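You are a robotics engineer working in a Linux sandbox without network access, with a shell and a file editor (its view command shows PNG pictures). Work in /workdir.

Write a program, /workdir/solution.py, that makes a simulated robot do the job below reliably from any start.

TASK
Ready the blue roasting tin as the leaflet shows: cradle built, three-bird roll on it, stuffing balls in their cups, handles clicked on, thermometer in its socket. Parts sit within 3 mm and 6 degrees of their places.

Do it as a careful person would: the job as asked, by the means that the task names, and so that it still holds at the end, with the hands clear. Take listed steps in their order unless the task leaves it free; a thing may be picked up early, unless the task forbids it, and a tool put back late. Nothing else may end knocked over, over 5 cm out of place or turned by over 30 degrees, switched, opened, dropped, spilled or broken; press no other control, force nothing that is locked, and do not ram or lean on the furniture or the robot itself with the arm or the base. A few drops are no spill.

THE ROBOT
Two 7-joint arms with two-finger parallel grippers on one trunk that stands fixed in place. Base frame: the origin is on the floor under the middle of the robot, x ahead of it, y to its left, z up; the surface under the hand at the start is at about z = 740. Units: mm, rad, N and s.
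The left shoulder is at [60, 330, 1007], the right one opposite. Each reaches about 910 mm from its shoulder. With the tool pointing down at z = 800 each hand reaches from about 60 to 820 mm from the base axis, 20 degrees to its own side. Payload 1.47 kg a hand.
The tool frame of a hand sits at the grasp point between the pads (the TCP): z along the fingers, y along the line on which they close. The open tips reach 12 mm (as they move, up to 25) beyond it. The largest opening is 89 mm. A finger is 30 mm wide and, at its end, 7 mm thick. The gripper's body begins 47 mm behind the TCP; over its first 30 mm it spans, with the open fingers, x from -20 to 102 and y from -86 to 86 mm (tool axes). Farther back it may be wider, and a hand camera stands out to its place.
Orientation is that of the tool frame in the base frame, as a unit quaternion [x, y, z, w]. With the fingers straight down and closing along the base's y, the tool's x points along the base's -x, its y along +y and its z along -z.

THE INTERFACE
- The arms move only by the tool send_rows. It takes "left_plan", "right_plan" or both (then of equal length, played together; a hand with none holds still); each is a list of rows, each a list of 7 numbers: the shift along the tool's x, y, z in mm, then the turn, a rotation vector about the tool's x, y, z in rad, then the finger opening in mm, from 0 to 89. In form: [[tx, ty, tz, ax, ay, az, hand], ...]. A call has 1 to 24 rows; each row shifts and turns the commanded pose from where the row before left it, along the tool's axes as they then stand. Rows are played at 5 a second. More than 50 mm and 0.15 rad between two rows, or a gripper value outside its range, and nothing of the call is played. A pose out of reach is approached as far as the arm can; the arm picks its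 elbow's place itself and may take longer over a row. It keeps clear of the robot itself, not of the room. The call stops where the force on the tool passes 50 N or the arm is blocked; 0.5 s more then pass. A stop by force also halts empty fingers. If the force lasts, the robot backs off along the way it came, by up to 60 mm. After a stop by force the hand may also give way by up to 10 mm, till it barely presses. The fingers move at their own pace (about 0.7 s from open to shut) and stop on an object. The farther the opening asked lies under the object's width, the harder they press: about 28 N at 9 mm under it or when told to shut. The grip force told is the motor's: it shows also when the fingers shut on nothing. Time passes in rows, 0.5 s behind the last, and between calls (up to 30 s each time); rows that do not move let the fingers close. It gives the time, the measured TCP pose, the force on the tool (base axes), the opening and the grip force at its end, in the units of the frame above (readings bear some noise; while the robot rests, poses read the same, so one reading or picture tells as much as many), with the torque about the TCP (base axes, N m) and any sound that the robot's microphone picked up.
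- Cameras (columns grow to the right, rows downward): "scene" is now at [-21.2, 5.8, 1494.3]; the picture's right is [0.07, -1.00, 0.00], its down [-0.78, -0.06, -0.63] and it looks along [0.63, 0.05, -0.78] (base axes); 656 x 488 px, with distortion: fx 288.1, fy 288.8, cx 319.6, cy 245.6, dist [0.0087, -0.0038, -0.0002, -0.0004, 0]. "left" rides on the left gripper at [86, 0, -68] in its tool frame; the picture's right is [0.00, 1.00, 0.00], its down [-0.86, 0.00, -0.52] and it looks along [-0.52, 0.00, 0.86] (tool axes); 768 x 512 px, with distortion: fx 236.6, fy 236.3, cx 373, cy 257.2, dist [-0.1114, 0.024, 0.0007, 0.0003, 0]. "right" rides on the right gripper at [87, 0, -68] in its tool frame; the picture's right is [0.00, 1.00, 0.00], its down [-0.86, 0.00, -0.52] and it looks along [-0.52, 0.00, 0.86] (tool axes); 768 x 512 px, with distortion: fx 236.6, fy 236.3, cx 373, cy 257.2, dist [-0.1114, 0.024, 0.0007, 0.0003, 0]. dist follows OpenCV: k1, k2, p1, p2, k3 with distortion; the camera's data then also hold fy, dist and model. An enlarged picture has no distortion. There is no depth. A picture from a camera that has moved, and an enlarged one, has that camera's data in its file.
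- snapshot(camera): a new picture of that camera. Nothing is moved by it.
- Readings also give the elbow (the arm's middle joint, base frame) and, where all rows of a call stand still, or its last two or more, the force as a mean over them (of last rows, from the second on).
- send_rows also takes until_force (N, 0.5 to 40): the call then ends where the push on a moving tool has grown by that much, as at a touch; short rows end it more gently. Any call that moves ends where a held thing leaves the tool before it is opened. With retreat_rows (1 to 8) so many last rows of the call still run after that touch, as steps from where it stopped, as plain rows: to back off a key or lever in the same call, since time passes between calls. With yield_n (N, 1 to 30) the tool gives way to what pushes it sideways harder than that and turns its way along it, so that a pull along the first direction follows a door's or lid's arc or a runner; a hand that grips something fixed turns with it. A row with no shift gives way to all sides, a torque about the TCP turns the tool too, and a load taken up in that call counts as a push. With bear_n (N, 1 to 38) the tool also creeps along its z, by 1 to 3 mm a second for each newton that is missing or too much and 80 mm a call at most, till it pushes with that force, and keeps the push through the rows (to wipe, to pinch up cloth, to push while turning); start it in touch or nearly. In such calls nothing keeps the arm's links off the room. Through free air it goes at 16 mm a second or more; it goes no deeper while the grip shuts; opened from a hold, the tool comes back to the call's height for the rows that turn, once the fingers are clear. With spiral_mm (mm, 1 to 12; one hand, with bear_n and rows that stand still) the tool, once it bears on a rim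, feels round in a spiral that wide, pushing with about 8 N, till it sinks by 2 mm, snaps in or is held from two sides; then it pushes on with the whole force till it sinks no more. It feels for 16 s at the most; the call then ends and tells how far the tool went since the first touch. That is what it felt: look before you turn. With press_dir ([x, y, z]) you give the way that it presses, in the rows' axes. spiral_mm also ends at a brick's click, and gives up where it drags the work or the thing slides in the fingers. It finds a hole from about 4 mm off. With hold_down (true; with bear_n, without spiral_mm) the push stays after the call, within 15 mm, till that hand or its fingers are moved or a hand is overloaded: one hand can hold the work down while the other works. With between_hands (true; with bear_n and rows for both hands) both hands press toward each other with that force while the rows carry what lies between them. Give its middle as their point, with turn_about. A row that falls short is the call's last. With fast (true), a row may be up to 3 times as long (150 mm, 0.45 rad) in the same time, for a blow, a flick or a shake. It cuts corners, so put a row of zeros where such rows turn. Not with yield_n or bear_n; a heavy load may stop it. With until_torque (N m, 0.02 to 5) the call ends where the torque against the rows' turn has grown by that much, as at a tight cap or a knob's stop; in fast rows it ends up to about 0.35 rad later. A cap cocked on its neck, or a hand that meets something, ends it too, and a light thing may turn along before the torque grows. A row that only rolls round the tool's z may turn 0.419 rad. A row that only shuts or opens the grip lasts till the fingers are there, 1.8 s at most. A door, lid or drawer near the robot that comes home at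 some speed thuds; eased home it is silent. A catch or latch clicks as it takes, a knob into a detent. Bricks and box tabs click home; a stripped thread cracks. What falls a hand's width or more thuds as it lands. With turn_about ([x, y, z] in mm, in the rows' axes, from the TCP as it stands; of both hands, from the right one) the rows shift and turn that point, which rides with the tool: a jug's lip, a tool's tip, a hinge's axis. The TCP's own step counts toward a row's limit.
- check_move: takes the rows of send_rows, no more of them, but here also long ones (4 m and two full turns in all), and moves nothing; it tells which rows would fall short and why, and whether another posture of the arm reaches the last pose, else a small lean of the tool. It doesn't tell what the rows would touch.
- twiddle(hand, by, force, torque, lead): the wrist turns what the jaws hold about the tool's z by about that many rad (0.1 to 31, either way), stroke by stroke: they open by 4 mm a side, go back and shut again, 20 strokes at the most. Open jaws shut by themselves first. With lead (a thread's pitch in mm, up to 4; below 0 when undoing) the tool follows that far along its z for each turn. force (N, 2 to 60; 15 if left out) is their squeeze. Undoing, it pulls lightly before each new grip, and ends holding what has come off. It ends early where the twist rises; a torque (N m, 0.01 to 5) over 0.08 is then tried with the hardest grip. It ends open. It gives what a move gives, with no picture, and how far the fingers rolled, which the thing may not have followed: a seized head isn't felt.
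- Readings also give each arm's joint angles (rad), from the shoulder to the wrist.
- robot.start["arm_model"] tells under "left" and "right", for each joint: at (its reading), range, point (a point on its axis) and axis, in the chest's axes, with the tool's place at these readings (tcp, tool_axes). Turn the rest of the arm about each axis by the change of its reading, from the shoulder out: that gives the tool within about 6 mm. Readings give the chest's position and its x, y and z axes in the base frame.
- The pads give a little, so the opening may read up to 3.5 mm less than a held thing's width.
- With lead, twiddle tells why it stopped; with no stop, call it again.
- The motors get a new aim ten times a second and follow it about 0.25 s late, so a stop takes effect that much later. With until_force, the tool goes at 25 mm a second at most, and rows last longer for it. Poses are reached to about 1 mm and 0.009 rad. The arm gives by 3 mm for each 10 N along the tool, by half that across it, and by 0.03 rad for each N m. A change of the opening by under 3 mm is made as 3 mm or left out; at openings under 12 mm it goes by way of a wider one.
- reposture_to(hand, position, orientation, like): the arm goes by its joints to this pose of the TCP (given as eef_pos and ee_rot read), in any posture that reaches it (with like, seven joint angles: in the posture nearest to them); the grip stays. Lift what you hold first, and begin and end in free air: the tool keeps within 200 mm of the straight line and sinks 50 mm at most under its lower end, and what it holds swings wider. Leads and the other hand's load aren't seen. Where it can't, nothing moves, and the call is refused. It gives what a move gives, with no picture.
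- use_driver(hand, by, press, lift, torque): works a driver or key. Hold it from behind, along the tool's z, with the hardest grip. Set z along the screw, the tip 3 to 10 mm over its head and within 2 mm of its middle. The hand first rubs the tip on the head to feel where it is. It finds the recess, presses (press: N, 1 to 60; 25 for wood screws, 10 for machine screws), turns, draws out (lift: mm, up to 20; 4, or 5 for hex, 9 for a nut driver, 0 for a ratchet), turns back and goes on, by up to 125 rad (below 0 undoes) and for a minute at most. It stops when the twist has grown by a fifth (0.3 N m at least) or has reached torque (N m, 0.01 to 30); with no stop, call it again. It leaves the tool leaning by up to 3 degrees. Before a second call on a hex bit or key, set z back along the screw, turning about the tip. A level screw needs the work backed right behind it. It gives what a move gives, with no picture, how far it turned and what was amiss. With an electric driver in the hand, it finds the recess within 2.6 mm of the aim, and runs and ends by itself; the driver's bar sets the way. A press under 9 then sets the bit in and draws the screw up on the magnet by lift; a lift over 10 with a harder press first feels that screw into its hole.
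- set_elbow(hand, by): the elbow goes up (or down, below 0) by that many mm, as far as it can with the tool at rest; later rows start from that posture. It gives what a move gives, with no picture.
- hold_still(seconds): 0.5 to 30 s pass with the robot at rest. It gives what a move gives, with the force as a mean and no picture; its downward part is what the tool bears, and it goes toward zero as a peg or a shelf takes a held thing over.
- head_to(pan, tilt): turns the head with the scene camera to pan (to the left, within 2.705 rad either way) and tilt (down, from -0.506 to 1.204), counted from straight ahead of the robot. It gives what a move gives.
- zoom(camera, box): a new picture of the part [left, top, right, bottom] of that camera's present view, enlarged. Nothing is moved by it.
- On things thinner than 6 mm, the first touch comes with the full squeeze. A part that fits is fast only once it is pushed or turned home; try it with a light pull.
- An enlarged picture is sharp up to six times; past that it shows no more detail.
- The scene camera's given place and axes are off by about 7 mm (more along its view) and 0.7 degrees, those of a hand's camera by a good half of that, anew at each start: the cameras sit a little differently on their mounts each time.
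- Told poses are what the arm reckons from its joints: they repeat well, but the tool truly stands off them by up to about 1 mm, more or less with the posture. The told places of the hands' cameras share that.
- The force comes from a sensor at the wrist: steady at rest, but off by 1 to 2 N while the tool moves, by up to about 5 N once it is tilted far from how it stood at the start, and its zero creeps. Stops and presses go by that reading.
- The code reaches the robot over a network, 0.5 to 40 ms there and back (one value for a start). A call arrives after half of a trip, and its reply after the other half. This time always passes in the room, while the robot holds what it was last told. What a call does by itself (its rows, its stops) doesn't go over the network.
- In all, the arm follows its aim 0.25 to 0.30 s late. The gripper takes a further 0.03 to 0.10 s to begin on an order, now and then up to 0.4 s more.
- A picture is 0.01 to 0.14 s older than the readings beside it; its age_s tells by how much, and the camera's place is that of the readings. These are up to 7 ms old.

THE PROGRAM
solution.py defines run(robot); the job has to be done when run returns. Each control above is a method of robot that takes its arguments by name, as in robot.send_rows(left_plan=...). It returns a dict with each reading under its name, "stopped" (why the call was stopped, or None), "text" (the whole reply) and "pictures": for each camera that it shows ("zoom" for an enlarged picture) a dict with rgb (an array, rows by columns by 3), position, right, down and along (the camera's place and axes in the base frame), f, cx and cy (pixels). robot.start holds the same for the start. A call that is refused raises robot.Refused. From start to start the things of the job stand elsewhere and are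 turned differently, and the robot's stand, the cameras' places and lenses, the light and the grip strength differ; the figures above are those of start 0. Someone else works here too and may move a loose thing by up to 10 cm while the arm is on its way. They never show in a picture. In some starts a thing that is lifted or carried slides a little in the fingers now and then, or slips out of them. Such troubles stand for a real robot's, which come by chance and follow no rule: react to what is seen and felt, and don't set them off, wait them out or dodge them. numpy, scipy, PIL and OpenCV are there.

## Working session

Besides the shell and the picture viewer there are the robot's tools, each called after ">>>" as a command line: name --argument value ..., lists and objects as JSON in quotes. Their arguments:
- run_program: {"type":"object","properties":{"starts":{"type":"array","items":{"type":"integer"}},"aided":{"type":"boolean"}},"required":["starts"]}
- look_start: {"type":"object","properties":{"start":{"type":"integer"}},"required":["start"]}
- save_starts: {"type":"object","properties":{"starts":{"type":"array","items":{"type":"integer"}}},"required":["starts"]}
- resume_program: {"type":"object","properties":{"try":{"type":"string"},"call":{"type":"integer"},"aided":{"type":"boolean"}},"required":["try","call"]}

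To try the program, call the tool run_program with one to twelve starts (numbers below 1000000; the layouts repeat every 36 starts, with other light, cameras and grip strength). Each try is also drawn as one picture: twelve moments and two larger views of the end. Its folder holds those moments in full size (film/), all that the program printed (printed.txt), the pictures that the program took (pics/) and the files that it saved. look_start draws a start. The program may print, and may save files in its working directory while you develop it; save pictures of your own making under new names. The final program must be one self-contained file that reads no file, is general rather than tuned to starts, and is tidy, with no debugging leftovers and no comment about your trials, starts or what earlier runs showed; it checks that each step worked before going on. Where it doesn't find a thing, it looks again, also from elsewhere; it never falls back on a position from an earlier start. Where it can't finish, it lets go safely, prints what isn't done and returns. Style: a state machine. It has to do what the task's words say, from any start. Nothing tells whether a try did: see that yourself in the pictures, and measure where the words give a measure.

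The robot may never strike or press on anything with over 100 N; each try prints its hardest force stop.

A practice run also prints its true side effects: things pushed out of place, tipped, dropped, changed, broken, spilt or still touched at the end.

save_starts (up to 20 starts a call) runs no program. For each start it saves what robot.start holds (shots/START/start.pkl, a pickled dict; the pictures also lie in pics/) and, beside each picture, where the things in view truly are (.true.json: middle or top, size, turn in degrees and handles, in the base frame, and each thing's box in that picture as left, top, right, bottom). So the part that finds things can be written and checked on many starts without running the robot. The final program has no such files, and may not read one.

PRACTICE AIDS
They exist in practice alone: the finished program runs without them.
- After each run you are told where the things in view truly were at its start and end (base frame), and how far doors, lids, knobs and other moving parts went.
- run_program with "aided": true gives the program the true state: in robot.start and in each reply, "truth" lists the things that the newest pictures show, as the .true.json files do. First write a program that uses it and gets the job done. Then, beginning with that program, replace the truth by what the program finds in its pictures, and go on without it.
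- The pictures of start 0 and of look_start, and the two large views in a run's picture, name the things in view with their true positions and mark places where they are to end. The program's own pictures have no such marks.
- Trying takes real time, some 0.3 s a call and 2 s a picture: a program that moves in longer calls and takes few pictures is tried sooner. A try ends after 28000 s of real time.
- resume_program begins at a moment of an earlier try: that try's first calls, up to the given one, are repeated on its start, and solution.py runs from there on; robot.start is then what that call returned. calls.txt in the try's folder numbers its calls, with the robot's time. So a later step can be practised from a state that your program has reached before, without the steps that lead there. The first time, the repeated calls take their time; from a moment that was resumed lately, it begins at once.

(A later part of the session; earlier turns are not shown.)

```bash
cd /workdir; cat src/27_kinds.py src/30_picture.py
```

```text
def fingertips(gap):
    """How far the fingertips reach beyond the tool's origin at an opening."""
    return np.sqrt(55 ** 2 - (gap / 2 - 9) ** 2) - 30


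@dataclass(eq=False)
class Grip:
    """A pose of the tool in a thing's frame, and how wide the thing is there. A rough grip only serves to shift it.

    The fingers go deeper by sink unless they touch the floor first, as their rounded ends would squeeze a thin thing out."""

    pose: np.ndarray
    width: float
    cost: float = 0.0
    rough: bool = False
    sink: float = 0.0


@dataclass(eq=False)
class Kind:
    """A sort of thing.

    rests: the ways it lies on a floor at z = 0, under the sign by which it is then first noticed.
    period: the turn on the floor after which it looks the same. proof: the least support that counts as seen.
    twins: moves that leave it the same. The fingers come wider than a grip's width by margin, shut under it by bite (food
    only so far that it keeps no dent) and let go by slack. squashed: how it looks in the fingers, if they change it.
    sidestep leads from one close look at it to the next (tool axes). tumbles: more ways it may lie after a fall."""

    name: str
    shape: Shape
    rests: dict
    period: float
    colour: str = ""
    proof: float = 0.4
    count: int = 1
    twins: list = ()
    grips: list = ()
    margin: float = 10.0
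    bite: float = 10.0
    slack: float = 10.0
    squashed: "Kind" = None
    spin_axis: int = None
    sidestep: tuple = (0, 45, 0)
    tumbles: list = ()

    def locate(self, pictures, T, span, grain=0.7):
        span = np.array(span, float)
        if self is BALL:
            return locate_ball(pictures, T, span)
        if self.spin_axis is not None:
            span[3 + self.spin_axis] = 0
        return locate(pictures, self.shape, T, span, grain)


@dataclass(eq=False)
class Thing:
    kind: Kind
    pose: np.ndarray

    @property
    def skin(self):
        return carry(self.pose, self.kind.shape.skin)

    @property
    def solids(self):
        return self.kind.shape.solids_at(self.pose)


def grips(width, depth, pitches=(0,), rolls=(0,), offsets=(0,), at=np.eye(4), cost=0.0, rough=False, sink=0.0):
    """Grips from above that close along y, the fingertips depth beyond the point at."""
    return [Grip(at @ turn(X, 180) @ turn(Y, pitch) @ turn(X, roll) @ shift(offset, 0, depth - fingertips(width)),
                 width, cost + 0.03 * abs(offset) + 0.01 * abs(roll), rough, sink)
            for pitch, roll, offset in itertools.product(pitches, rolls, offsets)]


def spins(axis, angles, flips=(np.eye(4),)):
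    return [turn(axis, angle) @ flip for angle in angles for flip in flips]


FINGERS = fingers_shape()
POST_GRIPS = [grip for y, (pitch, offset, depth) in itertools.product((52.3, -52.3), (
    (0, 0, 4), (25, 0, 8), (-25, 0, 8), (45, 15, 3), (-45, -15, 3), (55, 15, 2.6), (-55, -15, 2.6), (80, 8, 1.5), (-80, -8, 1.5)))
              for grip in grips(11, depth, (pitch,), offsets=(offset,), at=shift(0, y, 58), rough=True)]
ROOM = Kind("table", room_shape(), {}, 360)
LEAFLET = Kind("leaflet", leaflet_shape(), {}, 360)
TIN = Kind("tin", tin_shape(), {"blue": [np.eye(4)]}, 180, "blue", 0.3)
TRAY = Kind("tray", tray_shape(), {"white": [np.eye(4)]}, 90, "white")
STAND = Kind("stand", stand_shape(), {"brown": [np.eye(4)]}, 0, "brown", 0.5)
FRAME = Kind("frame", frame_shape(), {"rack": [shift(0, 0, 8)]}, 180, proof=0.36, count=2, twins=HALF_TURNS,
             grips=grips(6, 0, (0, 8, 16, -8, -16), at=flat(0, 0, 19, 90)) + POST_GRIPS, margin=14, slack=14,
             tumbles=[shift(0, 0, z) @ turn(Y, tilt) for z, tilt in ((1, 0), (3, 25), (3, 50), (3, 70), (3.5, 90), (22, 104))])
ROD = Kind("rod", rod_shape(), {"rack": [shift(0, 0, 19.5)], "lines": [shift(0, 0, 6)]}, 180, proof=0.28, count=5,
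           twins=spins(X, range(-30, 31, 5), HALF_TURNS),
           grips=grips(6.5, 7, (0, 10, -10), sink=1.5) + grips(6.5, 4.5, (0, 10, -10, 20, -20), cost=2.0, sink=3)
           + grips(6.5, 4.5, (0, 15, -15), offsets=(20, -20, 40, -40, 60, -60), rough=True, sink=3)
           + grips(6.5, 2, (10, -10), offsets=(0, 40, -40), cost=3.0, rough=True, sink=3),
           margin=9, slack=9, spin_axis=0, tumbles=[shift(0, 0, z) @ turn(Y, tilt) for z, tilt in ((40, 0), (28, 12), (28, -12))])
ROLL = Kind("roll", roll_shape(), {"meat": [shift(0, 0, 28.3)]}, 180, "meat", 0.3,
            twins=spins(X, range(-20, 21, 5), HALF_TURNS), grips=grips(55.5, 8, (0, 10, -10, 20, -20)),
            margin=15, bite=9, slack=8, spin_axis=0, tumbles=[shift(0, 0, 60)],
            squashed=Kind("squashed roll", squashed_roll_shape(), {}, 180, proof=0.3, spin_axis=0))
BALL = Kind("ball", Sphere(15.5), {"crust": [shift(0, 0, 15.3)]}, 0, "crust", 0.45, count=8,
            twins=spins(Z, range(0, 360, 15)),
            grips=grips(31, 5, (0, 4, 7, 10, 16, 23, 30, -10), (0, 8, -8), (0, 4, -4))
            + grips(31, 3.5, (0, 4, 7, 10, 20), (15, -15, 21, -21), (0, 4), cost=0.5) + grips(31, 5, (38, 45), rough=True),
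            margin=11, bite=2.6, slack=6, sidestep=(-70, 0, 0), tumbles=[shift(0, 0, 50)])
HANDLE = Kind("handle", handle_shape(), {"red": [shift(0, 0, 7.5)]}, 180, "red", count=2, twins=HALF_TURNS,
              grips=grips(18, 0, (0, 10, -10, 20, -20))
              + grips(18, 0, (0, 20, -20), (10, -10), rough=True, sink=3)
              + grips(18, 0, (0, 20, -20, 35, -35), offsets=(40, -40), cost=1.0, rough=True), slack=1.5,
              tumbles=[shift(0, 0, 9) @ turn(X, 90), shift(0, 0, 45), shift(0, 0, 25) @ turn(Y, 15), shift(0, 0, 25) @ turn(Y, -15)])
THERMOMETER = Kind("thermometer", thermometer_shape(),
                   {"corners": [shift(0, 0, 19.4) @ turn(Y, 90), shift(0, 0, 20.5) @ turn(Y, 74.7)]}, 360, proof=0.28,
                   twins=spins(Z, range(0, 360, 10)),
                   grips=grips(39, 6, (0, 10, 20, 30))
                   + grips(39, 7, (-22, -30, -38, -45, -52), offsets=(0, 6), cost=0.5)
                   + grips(39, 7, (36, 42, 48), offsets=(0, -6, 6), cost=0.5)
                   + grips(39, 5, (60, -60, 75, -75, 90, -90, 105, -105, 120, -120), rough=True)
                   + grips(13, -7, (0, 20, -20), at=turn(X, 90), rough=True),
                   margin=11, slack=5, spin_axis=2, tumbles=[shift(0, 0, 6.7) @ turn(Y, 180), shift(0, 0, 25) @ turn(Y, 125)])
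PARTS = FRAME, ROD, ROLL, BALL, HANDLE, THERMOMETER


class Rack:
    """The rack in which all the parts of a kind lie side by side: its own kind, their kind as one row, their slots."""

    def __init__(self, kind, shape, slots):
        self.kind, row = Kind("rack", shape, {}, 180), Shape()
        self.slots = [slot @ kind.rests["rack"][0] for slot in slots]
        for slot in self.slots:
            row.add(kind.shape, slot)
        self.row = Kind(kind.name + "s", row, {"rack": [np.eye(4)]}, 180, proof=kind.proof)


RACKS = {FRAME: Rack(FRAME, rack_shape((45, 50), (17, 31), 21), [shift(x) for x in (-24, 24)]),
         ROD: Rack(ROD, rack_shape((70, 77), (55, 65), 24), [shift(0, y) for y in range(-64, 65, 32)])}


@dataclass(eq=False)
class Place:
    """Where a part belongs in the tin's frame. It goes in from entry mm above; part is what sits there."""

    kind: Kind
    pose: np.ndarray
    entry: float
    part: Thing = None


def leaflet_steps():
    """The places of all parts, in the leaflet's order. Places in one list may be filled in any order."""
    rods = [Place(ROD, shift(0, y, TIN_FLOOR + z), 14) for y, z in NOTCHES]
    return [[Place(FRAME, shift(x, 0, TIN_FLOOR), 20) for x in (SLOT_X, -SLOT_X)],
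            rods[:1], rods[1:3], rods[3:],
            [Place(ROLL, shift(0, 0, TIN_FLOOR + 59.4), 3)],
            [Place(BALL, shift(x, y, TIN_FLOOR + 15.3), 3) for x, y in CUPS],
            [Place(HANDLE, flat(x, 0, TIN_FLOOR + 75.2 + 7.5, 90), 12) for x in (SLOT_X, -SLOT_X)],
            [Place(THERMOMETER, shift(SOCKET_X, 0, TIN_FLOOR + 63), 14)]]


# ---------------------------------------------------------------- pictures and model fitting

def camera_pose(data):
    T = shift(*data["position"])
    u, _, v = np.linalg.svd(np.array([data["right"], data["down"], data["along"]]).T)
    T[:3, :3] = u @ v
    return T


class Picture:
    """An enlarged, undistorted picture. screens are solids (base frame) that may stand in the way."""

    def __init__(self, data, mount=np.eye(4)):
        self.rgb = np.ascontiguousarray(data["rgb"])
        self.told = camera_pose(data)
        self.pose = self.told @ mount
        self.f, self.centre = data["f"], np.array([data["cx"], data["cy"]])
        self.screens = self.fingers = []
        self.size = np.array(self.rgb.shape[1::-1])
        self.tone = cv2.GaussianBlur(np.log(self.rgb.astype(np.float32) + 25), (0, 0), 0.9)
        self.fields = {}

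    @property
    def eye(self):
        return self.pose[:3, 3]

    def project(self, points, pose=None):
        local = carry(inverse(self.pose if pose is None else pose), points)
        return self.f * local[..., :2] / np.maximum(local[..., 2:], 1.0) + self.centre

    def rays(self, pixels):
        pixels = (np.asarray(pixels, float) - self.centre) / self.f
        return unit(np.concatenate([pixels, np.ones_like(pixels[..., :1])], -1)) @ self.pose[:3, :3].T

    def at_height(self, pixels, z):
        rays = self.rays(pixels)
        return self.eye + rays * (z - self.eye[2]) / np.minimum(rays[..., 2:], -0.02)

    def scale(self, point):
        """Pixels per mm at a point."""
        return self.f / max((point - self.eye) @ self.pose[:3, 2], 10.0)

    def shows(self, pixels, border=4):
        return ((pixels >= border) & (pixels < self.size - border)).all(-1)

    def field(self, blur):
        """Edge direction as a doubled-angle complex number: 1 long on a clear edge, 0 on a plain surface."""
        blur = round(blur * 2) / 2
        if blur not in self.fields:
            if blur:
                field = cv2.GaussianBlur(self.field(0).view(np.float32).reshape(*self.size[::-1], 2), (0, 0), blur)
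            else:
                gx, gy = (cv2.Sobel(self.tone, -1, *d, scale=0.125) for d in ((1, 0), (0, 1)))
                xx, yy, xy = (cv2.GaussianBlur((a * b).sum(2), (0, 0), 0.7) for a, b in ((gx, gx), (gy, gy), (gx, gy)))
                floor = 8 * np.median((xx + yy)[::4, ::4]) + 2e-4
                field = np.dstack([xx - yy, 2 * xy]) / (xx + yy + floor)[..., None]
            self.fields[blur] = np.ascontiguousarray(field, np.float32).view(np.complex64)[..., 0]
        return self.fields[blur]

    def outline(self, shape, T, most=None, framed=True, screened=True):
        """The shape's edges that this picture shows: points (shape frame), pixels and normals."""
        eye = carry(inverse(T), self.eye)
        points, tangents = shape.edges(eye)
        pixels = self.project(carry(T, points))
        keep = (self.shows(pixels) | (not framed)) & (np.abs((unit(points - eye) * tangents).sum(1)) < 0.95)
        keep[keep] = ~hidden(points[keep], eye, shape.solids)
        keep[keep] = ~hidden(carry(T, points[keep]), self.eye, self.screens * screened, 1.0)
        index = np.flatnonzero(keep)
        if most and len(index) > most:
            index = index[np.linspace(0, len(index) - 1, most).astype(int)]
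        along = unit(self.project(carry(T, points[index] + 0.2 * tangents[index])) - pixels[index])
        return points[index], pixels[index], along[:, ::-1] * [-1, 1]

    def without(self, things):
        """A copy that lacks the edges which these things account for."""
        field, masks = self.field(0), np.zeros((12, *self.size[::-1]), np.uint8)
        for thing in things:
            _, pixels, normals = self.outline(thing.kind.shape, thing.pose)
            scale = self.scale(thing.pose[:3, 3])
            headings = np.rint(np.arctan2(normals[:, 1], normals[:, 0]) * 12 / np.pi).astype(int) % 12
            for pixel, along, heading in zip(pixels, 2 * scale * normals[:, ::-1] * [1, -1], headings):
                cv2.line(masks[heading], *np.rint([pixel - along, pixel + along]).astype(int).tolist(), 1, int(4 * scale) + 1)
        masks = masks | np.roll(masks, 1, 0) | np.roll(masks, -1, 0)
        headings = np.rint(np.angle(field) * 6 / np.pi).astype(int) % 12
        rest = copy.copy(self)
        rest.fields = {0: field * (np.take_along_axis(masks, headings[None], 0)[0] == 0)}
        return rest

    def agreement(self, pixels, normals, blur=0.0):
        """Per edge point: 1 where the picture has an edge in that direction, about 0 elsewhere."""
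        u, v = np.moveaxis(np.clip(np.rint(pixels), 0, self.size - 1).astype(np.int32), -1, 0)
        return (self.field(blur)[v, u] * (normals[..., 0] - 1j * normals[..., 1]) ** 2).real * self.shows(pixels, 1)

    def matches(self, shape, T, reach):
        """For each shown edge point, the picture's edge across it, at most reach pixels away."""
        points, pixels, normals = self.outline(shape, T)
        if not len(points):
            return points, pixels, normals, np.zeros(0)
        steps = np.arange(-int(reach) - 3, int(reach) + 3.01, 0.5)
        profile = 0
        for side in (-2, 0, 2):
            grid = ((pixels + side * normals[:, ::-1] * [1, -1])[:, None] + steps[:, None] * normals[:, None])
            profile = profile + cv2.remap(self.tone, grid.astype(np.float32), None, cv2.INTER_LINEAR,
                                          borderMode=cv2.BORDER_REPLICATE) / 3
        slope = np.linalg.norm(profile[:, 4:] - profile[:, :-4], axis=2) / 2
        steps = steps[3:-3]
        left, middle, right = slope[:, :-2], slope[:, 1:-1], slope[:, 2:]
        merit = np.sqrt(middle) * np.exp(-0.5 * (steps / reach) ** 2) * ((middle >= left) & (middle > right))
        row, best = np.arange(len(points)), merit.argmax(1)
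        left, middle, right = left[row, best], middle[row, best], right[row, best]
        offset = steps[best] + 0.25 * (right - left) / np.maximum(2 * middle - left - right, 1e-6)
        found = pixels + offset[:, None] * normals
        weight = self.agreement(found, normals).clip(0) * (merit[row, best] > 0)
        keep = weight > 0.15
        return points[keep], found[keep], normals[keep], weight[keep]


def from_above(pictures, low, high, scale=1.25):
    """Pictures from one place, joined into one that looks straight down on the table between low and high."""
    eye = pictures[0].eye
    data = dict(position=eye, right=-Y, down=-X, along=-Z, f=scale * (eye[2] - TABLE),
                cx=scale * (high[1] - eye[1]), cy=scale * (high[0] - eye[0]))
    size = (int(scale * (high[1] - low[1])), int(scale * (high[0] - low[0])))

    def lens(f, cx, cy):
        return np.array([[f, 0, cx], [0, f, cy], [0, 0, 1.0]])

    rays = camera_pose(data)[:3, :3] @ np.linalg.inv(lens(data["f"], data["cx"], data["cy"]))
    total = np.zeros((*size[::-1], 4), np.float32)
    for picture in pictures:
        across, down = (np.minimum(np.arange(n), np.arange(n)[::-1]).clip(2, 40) - 2 for n in picture.size)
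        weight = (np.outer(down, across)[..., None] ** 2).astype(np.float32)
        layer = cv2.warpPerspective(np.dstack([picture.rgb * weight, weight]),
                                    lens(picture.f, *picture.centre) @ picture.pose[:3, :3].T @ rays, size,
                                    flags=cv2.INTER_LINEAR | cv2.WARP_INVERSE_MAP)
        total += layer
    return Picture(dict(data, rgb=(total[..., :3] / np.maximum(total[..., 3:], 1e-3)).astype(np.uint8)))


def misfit(picture, match, T, camera=None):
    """Robust residuals (pixels) of matched edges for a pose of the shape, and of the camera."""
    points, pixels, normals, weight = match
    error = ((picture.project(carry(T, points), camera) - pixels) * normals).sum(1)
    return np.sign(error) * np.sqrt(weight * np.log1p(error ** 2))


def support(pictures, shape, T):
    """How much of the shape's outline the pictures bear out, from 0 to 1."""
    values = np.concatenate([p.agreement(*p.outline(shape, T)[1:]) for p in pictures])
    return values.sum() / (len(values) + 8)


def search(pictures, shape, T, span, grain=0.7):
    """The best pose within span (mm and degrees along and about the shape's axes) of T, coarse to fine."""
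    span = np.array(span, float)
    random = np.random.default_rng(0)
    size = np.sqrt((shape.edges(carry(inverse(T), pictures[0].eye))[0] ** 2).mean(0))
    lever = np.r_[1, 1, 1, np.radians(np.sqrt((size ** 2).sum() - size ** 2)).clip(0.1)]
    views = [(p, *p.outline(shape, T, 260)) for p in pictures]
    views = [view for view in views if len(view[1])]
    if not views:
        return T
    step = grain
    while np.prod(np.ceil(2 * span * lever / step).clip(1)) > 5000:
        step *= 1.15
    counts = np.ceil(2 * span * lever / step).clip(1).astype(int)
    trials = np.array(list(itertools.product(*[(np.arange(n) + 0.5) / n * 2 - 1 for n in counts]))) * span
    while True:
        turns = Rotation.from_rotvec(trials[:, 3:], degrees=True).as_matrix().astype(np.float32)
        score = 0
        for picture, points, _, normals in views:
            M = (inverse(picture.pose) @ T).astype(np.float32)
            local = points.astype(np.float32) @ (M[:3, :3] @ turns).transpose(0, 2, 1) + carry(M, trials[:, None, :3])
            pixels = picture.f * local[..., :2] / np.maximum(local[..., 2:], 1) + picture.centre
            blur = min(0.4 * step * picture.scale(T[:3, 3]), 14)
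            score = score + picture.agreement(pixels, normals, blur).sum(1)
        best = trials[np.argsort(-score)[:30]]
        if step <= grain:
            return T @ twist(best[0])
        spread = np.minimum(0.8 * step / lever, span)
        trials = np.r_[best, (best[:, None] + random.uniform(-1, 1, (len(best), 40, 6)) * spread).reshape(-1, 6)]
        step *= 0.55


def refine(pictures, shape, T, span, prior=None):
    """T fitted to the edges nearby; it stays near prior, the more so the smaller span is."""
    span = np.array(span, float)
    free = span > 0
    prior = T if prior is None else prior
    v = untwist(inverse(prior) @ T)

    def pose(values):
        v[free] = values
        return prior @ twist(v)

    for reach in (1.2, 0.8, 0.6):
        found = [(p, p.matches(shape, T, max(1.5, reach * p.scale(T[:3, 3])))) for p in pictures]
        result = least_squares(lambda values: np.concatenate(
            [misfit(p, m, pose(values)) for p, m in found] + [4 * values / span[free]]),
            v[free].copy(), method="lm", max_nfev=80, ftol=1e-4)
        T = pose(result.x)
    return T


def locate(pictures, shape, T, span, grain=0.7):
    """The pose near T that fits the pictures best, and its support."""
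    T = refine(pictures, shape, search(pictures, shape, T, span, grain), span, T)
    return T, support(pictures, shape, T)
```

```bash
cd /workdir; cat src/35_find.py src/60_world.py
```

```text
# ---------------------------------------------------------------- finding things on the table

def morph(mask, operation, size):
    return cv2.morphologyEx(mask.astype(np.uint8), operation, np.ones((size, size), np.uint8)) > 0


class Overview:
    """A picture from above, with colour masks. What has been accounted for is wiped from it."""

    def __init__(self, picture):
        self.picture, self.whole = copy.copy(picture), picture
        self.free = np.ones(picture.rgb.shape[:2], bool)
        self.wipe(morph(picture.rgb.max(2) == 0, cv2.MORPH_DILATE, 9))
        red, green, blue = np.moveaxis(cv2.GaussianBlur(picture.tone, (0, 0), 1.2), 2, 0)
        tints = np.stack([red - blue, green - (red + blue) / 2, (red + green + blue) / 3])
        plain = self.free & (np.abs(tints[0] - np.median(tints[0][self.free])) < 0.1)
        warm, green, light = tints - np.median(tints[:, plain], axis=1)[:, None, None]
        brown = morph((warm > 0.12) & (green > -0.17) & (green < -0.005) & (light < -0.1), cv2.MORPH_OPEN, 3)
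        self.masks = {
            "blue": morph(morph(warm < -0.25, cv2.MORPH_OPEN, 5), cv2.MORPH_CLOSE, 110),
            "white": morph(light > 0.15, cv2.MORPH_CLOSE, 50),
            "red": morph((green < -0.17) & (warm > 0.35), cv2.MORPH_CLOSE, 9),
            "brown": morph(brown, cv2.MORPH_CLOSE, 9),
            "rack": morph(morph(brown, cv2.MORPH_CLOSE, 35), cv2.MORPH_DILATE, 21),
            "crust": (warm > 0.2) & (green > -0.03) & (green < 0.11) & (light < 0.35),
            "meat": morph((warm > 0.17) & (np.abs(green) < 0.07) & (light > 0.05), cv2.MORPH_CLOSE, 7),
            "tinted": morph((warm > 0.2) | (np.abs(green) > 0.07), cv2.MORPH_OPEN, 5)}

    def wipe(self, mask):
        self.free &= ~mask
        self.picture.fields = {0: self.picture.field(0) * self.free}

    def cover(self, thing):
        mask = np.zeros(self.free.shape, np.uint8)
        cv2.fillConvexPoly(mask, cv2.convexHull(self.picture.project(thing.skin).astype(np.int32)), 1)
        self.wipe(morph(mask, cv2.MORPH_DILATE, 7))

    def sample(self, mask, points):
        pixels = self.picture.project(points)
        u, v = np.moveaxis(np.clip(np.rint(pixels), 0, self.picture.size - 1).astype(np.int32), -1, 0)
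        return mask[v, u] & self.picture.shows(pixels, 0)

    def seeds(self, kind, sign):
        """The pixels on which the origin of such a thing could be."""
        if sign == "lines":
            return np.abs(self.picture.field(7)) > 0.12
        if sign == "edges":
            return cv2.GaussianBlur(np.abs(self.picture.field(0)), (0, 0), 8) > 0.12
        if sign == "corners":
            mixed = cv2.GaussianBlur(np.abs(self.picture.field(1)), (0, 0), 13) - np.abs(self.picture.field(13))
            return mixed > max(0.05, 1.6 * np.median(mixed[self.free]))
        breadth = np.median(np.ptp(kind.shape.skin, axis=0)) if sign == kind.colour else 0
        return morph(self.masks[sign] & self.free, cv2.MORPH_ERODE, int(breadth * 0.4) + 1)

    def leads(self, kind, sign, rests, low, high, tumbled=False):
        """Scores and rough poses between low and high at which the picture looks like this kind of thing, the best first."""
        picture, shape, seeds = self.picture, kind.shape, self.seeds(kind, sign)
        middle, size = shape.skin.mean(0), np.ptp(shape.skin, axis=0).max()
        step, period = max(3.0, size / 55), 360 if tumbled and kind is FRAME else kind.period
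        yaws = np.linspace(0, period, int(np.radians(period) * size / 3 / step) + 1, endpoint=False)
        grid = np.stack(np.meshgrid(np.arange(low[0], high[0], step), np.arange(low[1], high[1], step), [TABLE]), -1)
        grid, leads = grid.reshape(-1, 3), []
        field = np.pad(picture.field(0.4 * step * picture.scale(grid[0])), 1)
        for rest in rests:
            origins = grid[self.sample(seeds, grid + rest[:3, 3])]
            tiles = np.floor((origins[:, :2] - low) / (130 if tumbled else 260)) @ [100, 1]
            for tile, yaw in itertools.product(np.unique(tiles), yaws):
                spots = origins[tiles == tile]
                T = flat(*spots.mean(0), yaw) @ rest
                offsets = (spots - spots.mean(0))[:, None]
                points, pixels, normals = picture.outline(shape, T, 70, framed=False, screened=False)
                scales = (picture.f / (picture.eye[2] - carry(T, points)[:, 2])).astype(np.float32)
                u, v = ((np.float32(pixels[:, k] + 1.5) - np.float32(offsets[..., 1 - k]) * scales)
                        .clip(0, picture.size[k] + 1).astype(np.int32) for k in (0, 1))
                scores = (field[v, u] @ np.complex64((normals @ [1, -1j]) ** 2)).real / max(len(points), 1)
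                if kind.colour:
                    inner = carry(T, 0.85 * shape.skin[::len(shape.skin) // 30] + 0.15 * middle)
                    scores *= self.sample(self.masks[kind.colour], inner + offsets).mean(1)
                for _ in range(kind.count + 1):
                    k = scores.argmax()
                    leads.append((scores[k], shift(*offsets[k, 0]) @ T))
                    scores[np.linalg.norm(offsets[:, 0] - offsets[k, 0], axis=1) < 14] = -1
        return sorted((lead for lead in leads if lead[0] > 0.25 * kind.proof), key=lambda lead: -lead[0])

    def hunt(self, kind, low, high, count=1, others=(), wipe=True):
        """Up to count things of a kind, clear of each other and of the others. The usual ways to lie come first."""
        things = []
        for sign, rests in kind.rests.items():
            tried, wanted = {}, count - len(things)
            for _, T in self.leads(kind, sign, rests, np.array(low), np.array(high)) if wanted else ():
                if len(tried) < 2 * wanted + 3 and not any(overlap(Thing(kind, T), other)
                                                           for other in (*tried, *things, *others)):
                    T, proof = locate([self.picture], kind.shape, T, level_span(T, 5, 5 * bool(kind.period)), 1.0)
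                    tried[Thing(kind, T)] = proof
            log(kind.name, sign, [round(float(v), 2) for v in tried.values()])  #dev
            for thing in sorted(tried, key=tried.get, reverse=True):
                if len(things) < count and tried[thing] > kind.proof and not any(overlap(thing, t) for t in things):
                    things.append(thing)
            for thing in things if wipe else ():
                self.cover(thing)
        return things

    def lumps(self):
        """Points on whatever coloured things are left: the flat brown racks, and the rest as tall as it may be."""
        picture = self.picture
        pixels = np.stack(np.meshgrid(*(np.arange(2, n, 5) for n in picture.size)), -1).reshape(-1, 2)
        racks = morph(self.masks["brown"] & self.free, cv2.MORPH_OPEN, 13)
        spots = picture.at_height(pixels, TABLE + 7)
        points = [spots[self.sample(racks, spots)]]
        other = morph(morph(self.masks["tinted"] & self.free & ~self.masks["rack"], cv2.MORPH_OPEN, 9),
                      cv2.MORPH_CLOSE, 15)
        spots = picture.at_height(pixels, TABLE)
        for _ in range(12):
            spots = spots[self.sample(other, spots)] + [0, 0, 6]
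            points.append(spots)
        return np.concatenate(points)


def level_span(T, slide, spin, rise=0.0, tilt=0.0):
    """A span for locate: slide and spin on the floor, rise and tilt off it."""
    span = np.repeat([slide, tilt], 3).astype(float)
    upward = np.abs(T[2, :3]).argmax()
    span[upward], span[3 + upward] = rise, spin
    return span


def overlap(a, b):
    """Whether two things would take up the same room."""
    if np.linalg.norm(a.pose[:3, 3] - b.pose[:3, 3]) > 300:
        return False
    return (cKDTree(b.skin).query(a.skin[::3], distance_upper_bound=6)[0] < 6).mean() > 0.08


def ball_in(picture, centre):
    """The ray to the middle of the ball near centre, its outline (mm, about the middle) and how sure that is."""
    warmth = cv2.GaussianBlur(picture.tone[..., 0] - picture.tone[..., 2], (0, 0), 0.35 * picture.scale(centre))
    angles = np.radians(np.arange(0, 360, 6))
    spokes, distance = np.c_[np.cos(angles), np.sin(angles)], np.linalg.norm(centre - picture.eye)
    for reach in (12, 6, 3, 3):
        disc = axes_pose(centre, picture.pose[:3, 0], centre - picture.eye)
        radii = np.arange(15.6 - reach - 1, 15.6 + reach + 1, 0.1)
        points = centre + (spokes @ disc[:3, :2].T)[:, None] * radii[:, None]
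        pixels = picture.project(points)
        profile = cv2.remap(warmth, pixels.astype(np.float32), None, cv2.INTER_LINEAR, borderMode=cv2.BORDER_REPLICATE)
        drop = profile[:, :-20] - profile[:, 20:]
        rows, best = np.arange(len(angles)), drop.argmax(1)
        shown = picture.shows(pixels[rows, best + 20]) & ~hidden(points[:, len(radii) // 2], picture.eye,
                                                                 picture.screens, 1.0)
        good = shown & (drop[rows, best] > 0.08)
        if good.sum() < 15:
            return disc[:3, 2], spokes * 15.6, 0.0
        rim = spokes[good] * radii[best[good] + 10, None]
        fit = least_squares(lambda v: np.r_[np.linalg.norm(rim - v[:2], axis=1) - v[2], (v[2] - 15.6) * (reach > 3) * 9],
                            [0, 0, 15.6], loss="cauchy", f_scale=1.5)
        centre = picture.eye + distance * unit(carry(disc, (*fit.x[:2], 0)) - picture.eye)
    close = np.abs(fit.fun[:-1]) < 2.2
    return unit(centre - picture.eye), (rim - fit.x[:2])[close], close.sum() / shown.sum() * (abs(fit.x[2] - 15.6) < 2)


def locate_ball(pictures, T, span):
    """Like locate, for the lumpy balls: where the rays to their middles meet."""
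    weights, sums, proofs = np.diag((0.4 / np.maximum(span[:3], 0.05)) ** 2), np.zeros(3), []
    for picture in pictures:
        ray, _, proof = ball_in(picture, T[:3, 3])
        across = (np.eye(3) - np.outer(ray, ray)) * (proof > BALL.proof)
        weights, sums = weights + across, sums + across @ (picture.eye - T[:3, 3])
        proofs.append(proof)
    return shift(*np.linalg.solve(weights, sums)) @ T, max(proofs)


def calibrate(*targets):
    """The mount of the camera that saw the targets, and how far each of them stands off its expected pose.

    A target is a shape, how far off it may be (mm, degrees) and its views: a picture, the expected and the seen pose."""
    slack = np.array([(6, 6, 12, 0.7, 0.7, 0.7)] + [target[1] for target in targets], float)
    views = [(k, shape, *view) for k, (shape, _, some) in enumerate(targets, 1) for view in some]
    v = np.zeros(slack.size)

    def poses(values):
        return [twist(row) for row in values.reshape(-1, 6) * slack]

    def residuals(values):
        offs = poses(values)
        return np.concatenate([misfit(p, match, expected @ offs[k], p.told @ offs[0])
                               for (k, _, p, expected, _), match in zip(views, found)] + [2 * values])

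    for reach in (1.2, 1.0, 0.7, 0.6):
        found = [p.matches(shape, seen, max(1.5, reach * p.scale(seen[:3, 3]))) for _, shape, p, _, seen in views]
        v = least_squares(residuals, v, method="lm", max_nfev=1500, ftol=1e-5).x
        views = [(k, shape, p, expected, expected @ poses(v)[k]) for k, shape, p, expected, _ in views]
        for view in views:
            view[2].pose = view[2].told @ poses(v)[0]
    return poses(v)


def finger_views(pictures):
    """Views of the open fingers for calibrate, from the pictures of one hand's camera."""
    bare = [copy.copy(picture) for picture in pictures]
    for picture in bare:
        picture.screens = []
    offs = [inverse(p.tool) @ locate([p], FINGERS, p.tool, [9, 9, 12, 0, 0, 1], 0.5)[0] for p in bare]
    off = max(offs, key=lambda off: sum(support([p], FINGERS, p.tool @ off) for p in bare))
    return [(picture, picture.tool, picture.tool @ off) for picture in bare]


# ---------------------------------------------------------------- what is known about the table

class Setback(Exception):
    """A step didn't work out."""


class World:
    """Poses are in the base frame, but that of the held part is in the tool frame.

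    doubts are finds that a close look did not bear out. sightings counts close looks at the tin where it now stands."""

    def __init__(self, hands=()):
        self.hands, self.steps = hands, leaflet_steps()
        self.room = self.tin = self.tray = self.stand = self.held = None
        self.leaflets, self.racks, self.loose, self.doubts = [], {}, [], []
        self.lumps, self.cached, self.sightings = np.zeros((0, 3)), (None, None), 0

    @property
    def places(self):
        return [place for step in self.steps for place in step]

    @property
    def placed(self):
        return [place.part for place in self.places if place.part]

    def due(self):
        """The next place to fill: of the empty ones in the first unfinished step, the hardest to reach."""
        def distance(place):
            return min(np.linalg.norm((self.tin.pose @ place.pose)[:3, 3] - shoulder(side)) for side in (1, -1))

        empty = ([place for place in step if not place.part] for step in self.steps)
        return max(next(filter(None, empty), []), key=distance, default=None)

    def missing(self, kind):
        return kind.count - sum(thing.kind is kind for thing in (*self.placed, *self.loose, self.held) if thing)

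    def mistakes(self):
        return [thing for thing in self.doubts if sum(overlap(thing, other) for other in self.doubts) > 1]

    def things(self, without=None):
        things = self.room, *self.leaflets, *self.racks.values(), self.tin, self.tray, self.stand, *self.placed, *self.loose
        return [thing for thing in things if thing and thing is not without]

    def clutter(self, without=None):
        things = self.things(without)
        state = (len(self.lumps), *(thing.pose.tobytes() for thing in things))
        if state != self.cached[0]:
            self.cached = state, Clutter(np.concatenate([self.lumps] + [thing.skin for thing in things]))
        return self.cached[1]

    def bounds(self):
        """The corners of the part of the table on which the kit may lie."""
        return self.room.pose[:2, 3] + [10, -980], self.room.pose[:2, 3] + [770, -10]

    def in_tin(self, point):
        return (np.abs(carry(inverse(self.tin.pose), point)[:2]) < (148, 108)).all()

    def floor(self, point):
        on_tray = self.tray and (np.abs(carry(inverse(self.tray.pose), point)[:2]) < 116).all()
        return TABLE + TIN_FLOOR * bool(on_tray or self.in_tin(point))

    def move_tin(self, T):
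        self.tin.pose = flat(*T[:2, 3], TABLE, yaw_of(T))
        for place in self.places:
            if place.part:
                place.part.pose = self.tin.pose @ place.pose

    def shade(self, pictures, thing):
        """Tells the pictures what may stand between them and the thing."""
        near = [other for other in self.things(thing) if np.linalg.norm(other.pose[:3, 3] - thing.pose[:3, 3]) < 290]
        for picture in pictures:
            picture.screens = [*picture.fingers, *(solid for other in near for solid in other.solids)]
            if self.held and picture.fingers and thing.kind not in (self.held.kind, self.held.kind.squashed):
                picture.screens += list(self.held.kind.shape.solids_at(picture.tool @ self.held.pose))

    def fit(self, pictures, thing, *spans):
        """The thing's pose by close pictures, or None if they don't bear it out. A later span has to fit clearly better."""
        kind, best, needed = thing.kind, None, thing.kind.proof
        self.shade(pictures, thing)
        for span in spans:
            T, proof = kind.locate(pictures, thing.pose, span)
            log("  fit", kind.name, pv(T), "moved", untwist(inverse(thing.pose) @ T), "proof", proof)  #dev
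            _FITS.append((kind.name, [p.number for p in pictures], [p.pose for p in pictures], T, proof))  #dev
            if proof > needed:
                best, needed = T, proof + 0.07
        return best

    def find_room(self, view):
        T, proof = locate([view.picture], ROOM.shape, flat(230, 570, TABLE, 0), [150, 170, 0, 0, 0, 0], 1.5)
        board, board_proof = locate([view.picture], LEAFLET.shape, T @ shift(608, -430), [100, 100, 0, 0, 0, 3], 1.5)
        log("room", pv(T), proof, "leaflet", pv(board), board_proof)  #dev
        if proof < 0.2 or board_proof < 0.4:
            raise Setback("the table's edges or the leaflet are not in sight")
        self.room = Thing(ROOM, T)
        self.leaflets = [Thing(LEAFLET, board), Thing(LEAFLET, board @ shift(-12, -715))]

    def find_tin(self, view):
        if self.tin and self.in_view(view, self.tin, 1.5):
            return
        found = view.hunt(TIN, *self.bounds(), wipe=False)
        if not found:
            raise Setback("the tin is not in sight")
        ends, self.sightings = [found[0].pose @ flip for flip in HALF_TURNS], 0
        if self.placed:
            self.move_tin(min(ends, key=lambda T: apart(T, self.tin.pose)[1]))
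        else:
            self.tin = Thing(TIN, max(ends, key=lambda T: support([view.picture], TIN.shape, T)))
        log("tin", pv(self.tin.pose))  #dev

    def share_shown(self, pictures, thing):
        """How much of the thing's outline is in these pictures and not hidden by something else."""
        def count(framed):
            return sum(len(picture.outline(thing.kind.shape, thing.pose, framed=framed)[0]) for picture in pictures)

        self.shade(pictures, thing)
        shown = count(True)
        for picture in pictures:
            picture.screens = []
        return shown / max(count(False), 1)

    def in_view(self, view, thing, share):
        """Whether the view shows the thing about where it is thought to be, with that share of the usual proof."""
        self.shade([view.whole], thing)
        proof = locate([view.whole], thing.kind.shape, thing.pose, level_span(thing.pose, 5, 0), 1.0)[1]
        log("  in view", thing.kind.name, pv(thing.pose), proof)  #dev
        return bool(proof > share * thing.kind.proof)

    def forget_absent(self, view):
        self.loose = [thing for thing in self.loose
                      if self.share_shown([view.whole], thing) < 0.5 or self.in_view(view, thing, 0.7)]

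    def hunt(self, view, kind, count=1):
        things = view.hunt(kind, *self.bounds(), count, self.loose + self.mistakes()) if count > 0 else []
        for thing in things:
            height = thing.pose[2, 3] + self.floor(thing.pose[:3, 3]) - TABLE
            thing.pose[:3, 3] = view.picture.at_height(view.picture.project(thing.pose[:3, 3]), height)
            log("  found", kind.name, pv(thing.pose))  #dev
        return things

    def find_parts(self, view):
        """Adds the loose parts that the view shows clearly to those that are known. Returns spots that need a close look."""
        for thing in (*self.leaflets, self.tin, *self.placed, *self.loose):
            view.cover(thing)
        self.tray = self.tray or next(iter(view.hunt(TRAY, *self.bounds(), wipe=False)), None)
        self.stand = self.stand or next(iter(self.hunt(view, STAND)), None)
        if self.stand:
            view.cover(self.stand)
        for kind in (ROLL, BALL, HANDLE):
            self.loose += self.hunt(view, kind, self.missing(kind))
        for kind, rack in RACKS.items():
            for row in self.hunt(view, rack.row, self.missing(kind) // kind.count):
                self.racks[kind] = Thing(rack.kind, row.pose)
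                self.loose += [Thing(kind, row.pose @ slot) for slot in rack.slots]
        hints = [thing for kind in RACKS for thing in self.hunt(view, kind, self.missing(kind))]
        for thing in filter(None, (self.tray, *self.racks.values())):
            view.cover(thing)
        lumps = view.lumps()
        self.lumps = lumps[lumps[:, 0] > self.bounds()[0][0]]
        view.wipe(morph(view.masks["tinted"] | view.masks["brown"], cv2.MORPH_DILATE, 9))
        if self.missing(THERMOMETER):
            hints += filter(None, [self.stand, *self.hunt(view, THERMOMETER)])
        return [thing.pose[:3, 3] for thing in hints]

    def verify(self, pictures, place, tolerance):
        """Measures a part against its place. One that is off counts as loose again, and one that isn't seen as lost."""
        thing = place.part
        spans = [[6, 6, 1, 0, 0, 0]] if thing.kind is BALL else [[6, 6, 0, 0, 0, 3], [6, 6, 6, 3, 3, 3]]
        T = self.fit(pictures, thing, *spans)
        log("placed", thing.kind.name, None if T is None else untwist(inverse(thing.pose) @ T))  #dev
        if T is not None:
            miss = np.linalg.norm((T - thing.pose)[:3, 3] * [1, 1, 0.6])
            if miss < tolerance or thing.kind is HANDLE:
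                return True
            thing.pose = T
            self.loose.append(thing)
        place.part = None
        return False

    def verify_shown(self, pictures, kinds):
        for place in self.places:
            if place.part and place.kind in kinds and self.share_shown(pictures, place.part) > 0.65:
                self.verify(pictures, place, 3.0)

    def adopt(self):
        """Counts loose parts as placed that already sit in a place of the present step."""
        step = next((step for step in self.steps if not all(place.part for place in step)), [])
        for place, thing in itertools.product(step, self.loose):
            if not place.part and thing.kind is place.kind and thing.kind is not HANDLE and thing in self.loose:
                twins = self.tin.pose @ place.pose @ np.array(place.kind.twins)
                if any(distance < 1.5 and angle < 8 for distance, angle in (apart(T, thing.pose) for T in twins)):
                    self.loose.remove(thing)
                    place.part = thing

    def take_stock(self, pictures):
        """Checks the known parts against close pictures; those that have gone count as missing."""
        for thing in list(self.loose):
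            if self.share_shown(pictures, thing) > 0.65:
                T = self.fit(pictures, thing, level_span(thing.pose, 6, 4, 2, 1))
                if T is None:
                    self.loose.remove(thing)
                else:
                    thing.pose = T

    def find_strays(self, pictures, point, kind):
        """Adds the missing parts of a kind that these close pictures of the table round point show."""
        while self.missing(kind):
            found = strays(self, pictures, point, kind)
            log("strays", kind.name, [(pv(t.pose), round(float(p), 2)) for t, p in found[:4]])  #dev
            if not found or found[0][1] < kind.proof + 0.05:
                return
            thing = found[0][0]
            _FITS.append((kind.name, [p.number for p in pictures], [p.pose for p in pictures], thing.pose, found[0][1]))  #dev
            self.loose.append(thing)
            self.lumps = self.lumps[cKDTree(thing.skin[:, :2]).query(self.lumps[:, :2])[0] > 25]


def strays(world, pictures, point, kind):
    """Things of a kind that would account for what the known things leave unexplained, with their proof, the best first."""
    known = world.things()
    for picture in pictures:
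        picture.screens = [*picture.fingers, *(solid for board in world.leaflets for solid in board.solids)]
    rests = [T for some in kind.rests.values() for T in some] + list(kind.tumbles)
    rests += [inverse(shift(0, 0, TABLE)) @ shift(0, 0, TABLE + 68)] * (kind is THERMOMETER)
    views = [picture.without(known) for picture in pictures]
    leads = []
    for picture in pictures:
        view = Overview(from_above([picture], point - 260, point + 260))
        view.picture.screens = picture.screens
        view.picture = view.picture.without(known)
        view.free = view.free.copy()
        for board in world.leaflets:
            view.cover(board)
        leads += view.leads(kind, kind.colour or "edges", rests, point[:2] - 190, point[:2] + 190, True)[:12]
    tried = {}
    for _, T in sorted(leads, key=lambda lead: -lead[0]):
        if len(tried) < 8 and not any(apart(T, other)[0] < 10 and apart(T, other)[1] < 15 for other in tried.values()):
            S, proof = kind.locate(views, T, level_span(T, 12, 6, 20, 12), 1.0)
            tried[Thing(kind, S), proof] = T
    others = world.loose + world.placed + world.mistakes()
    return sorted(((thing, proof) for thing, proof in tried
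                   if not any(other.kind is kind and apart(other.pose, thing.pose)[0] < 5 for other in others)),
                  key=lambda find: -find[1])
```

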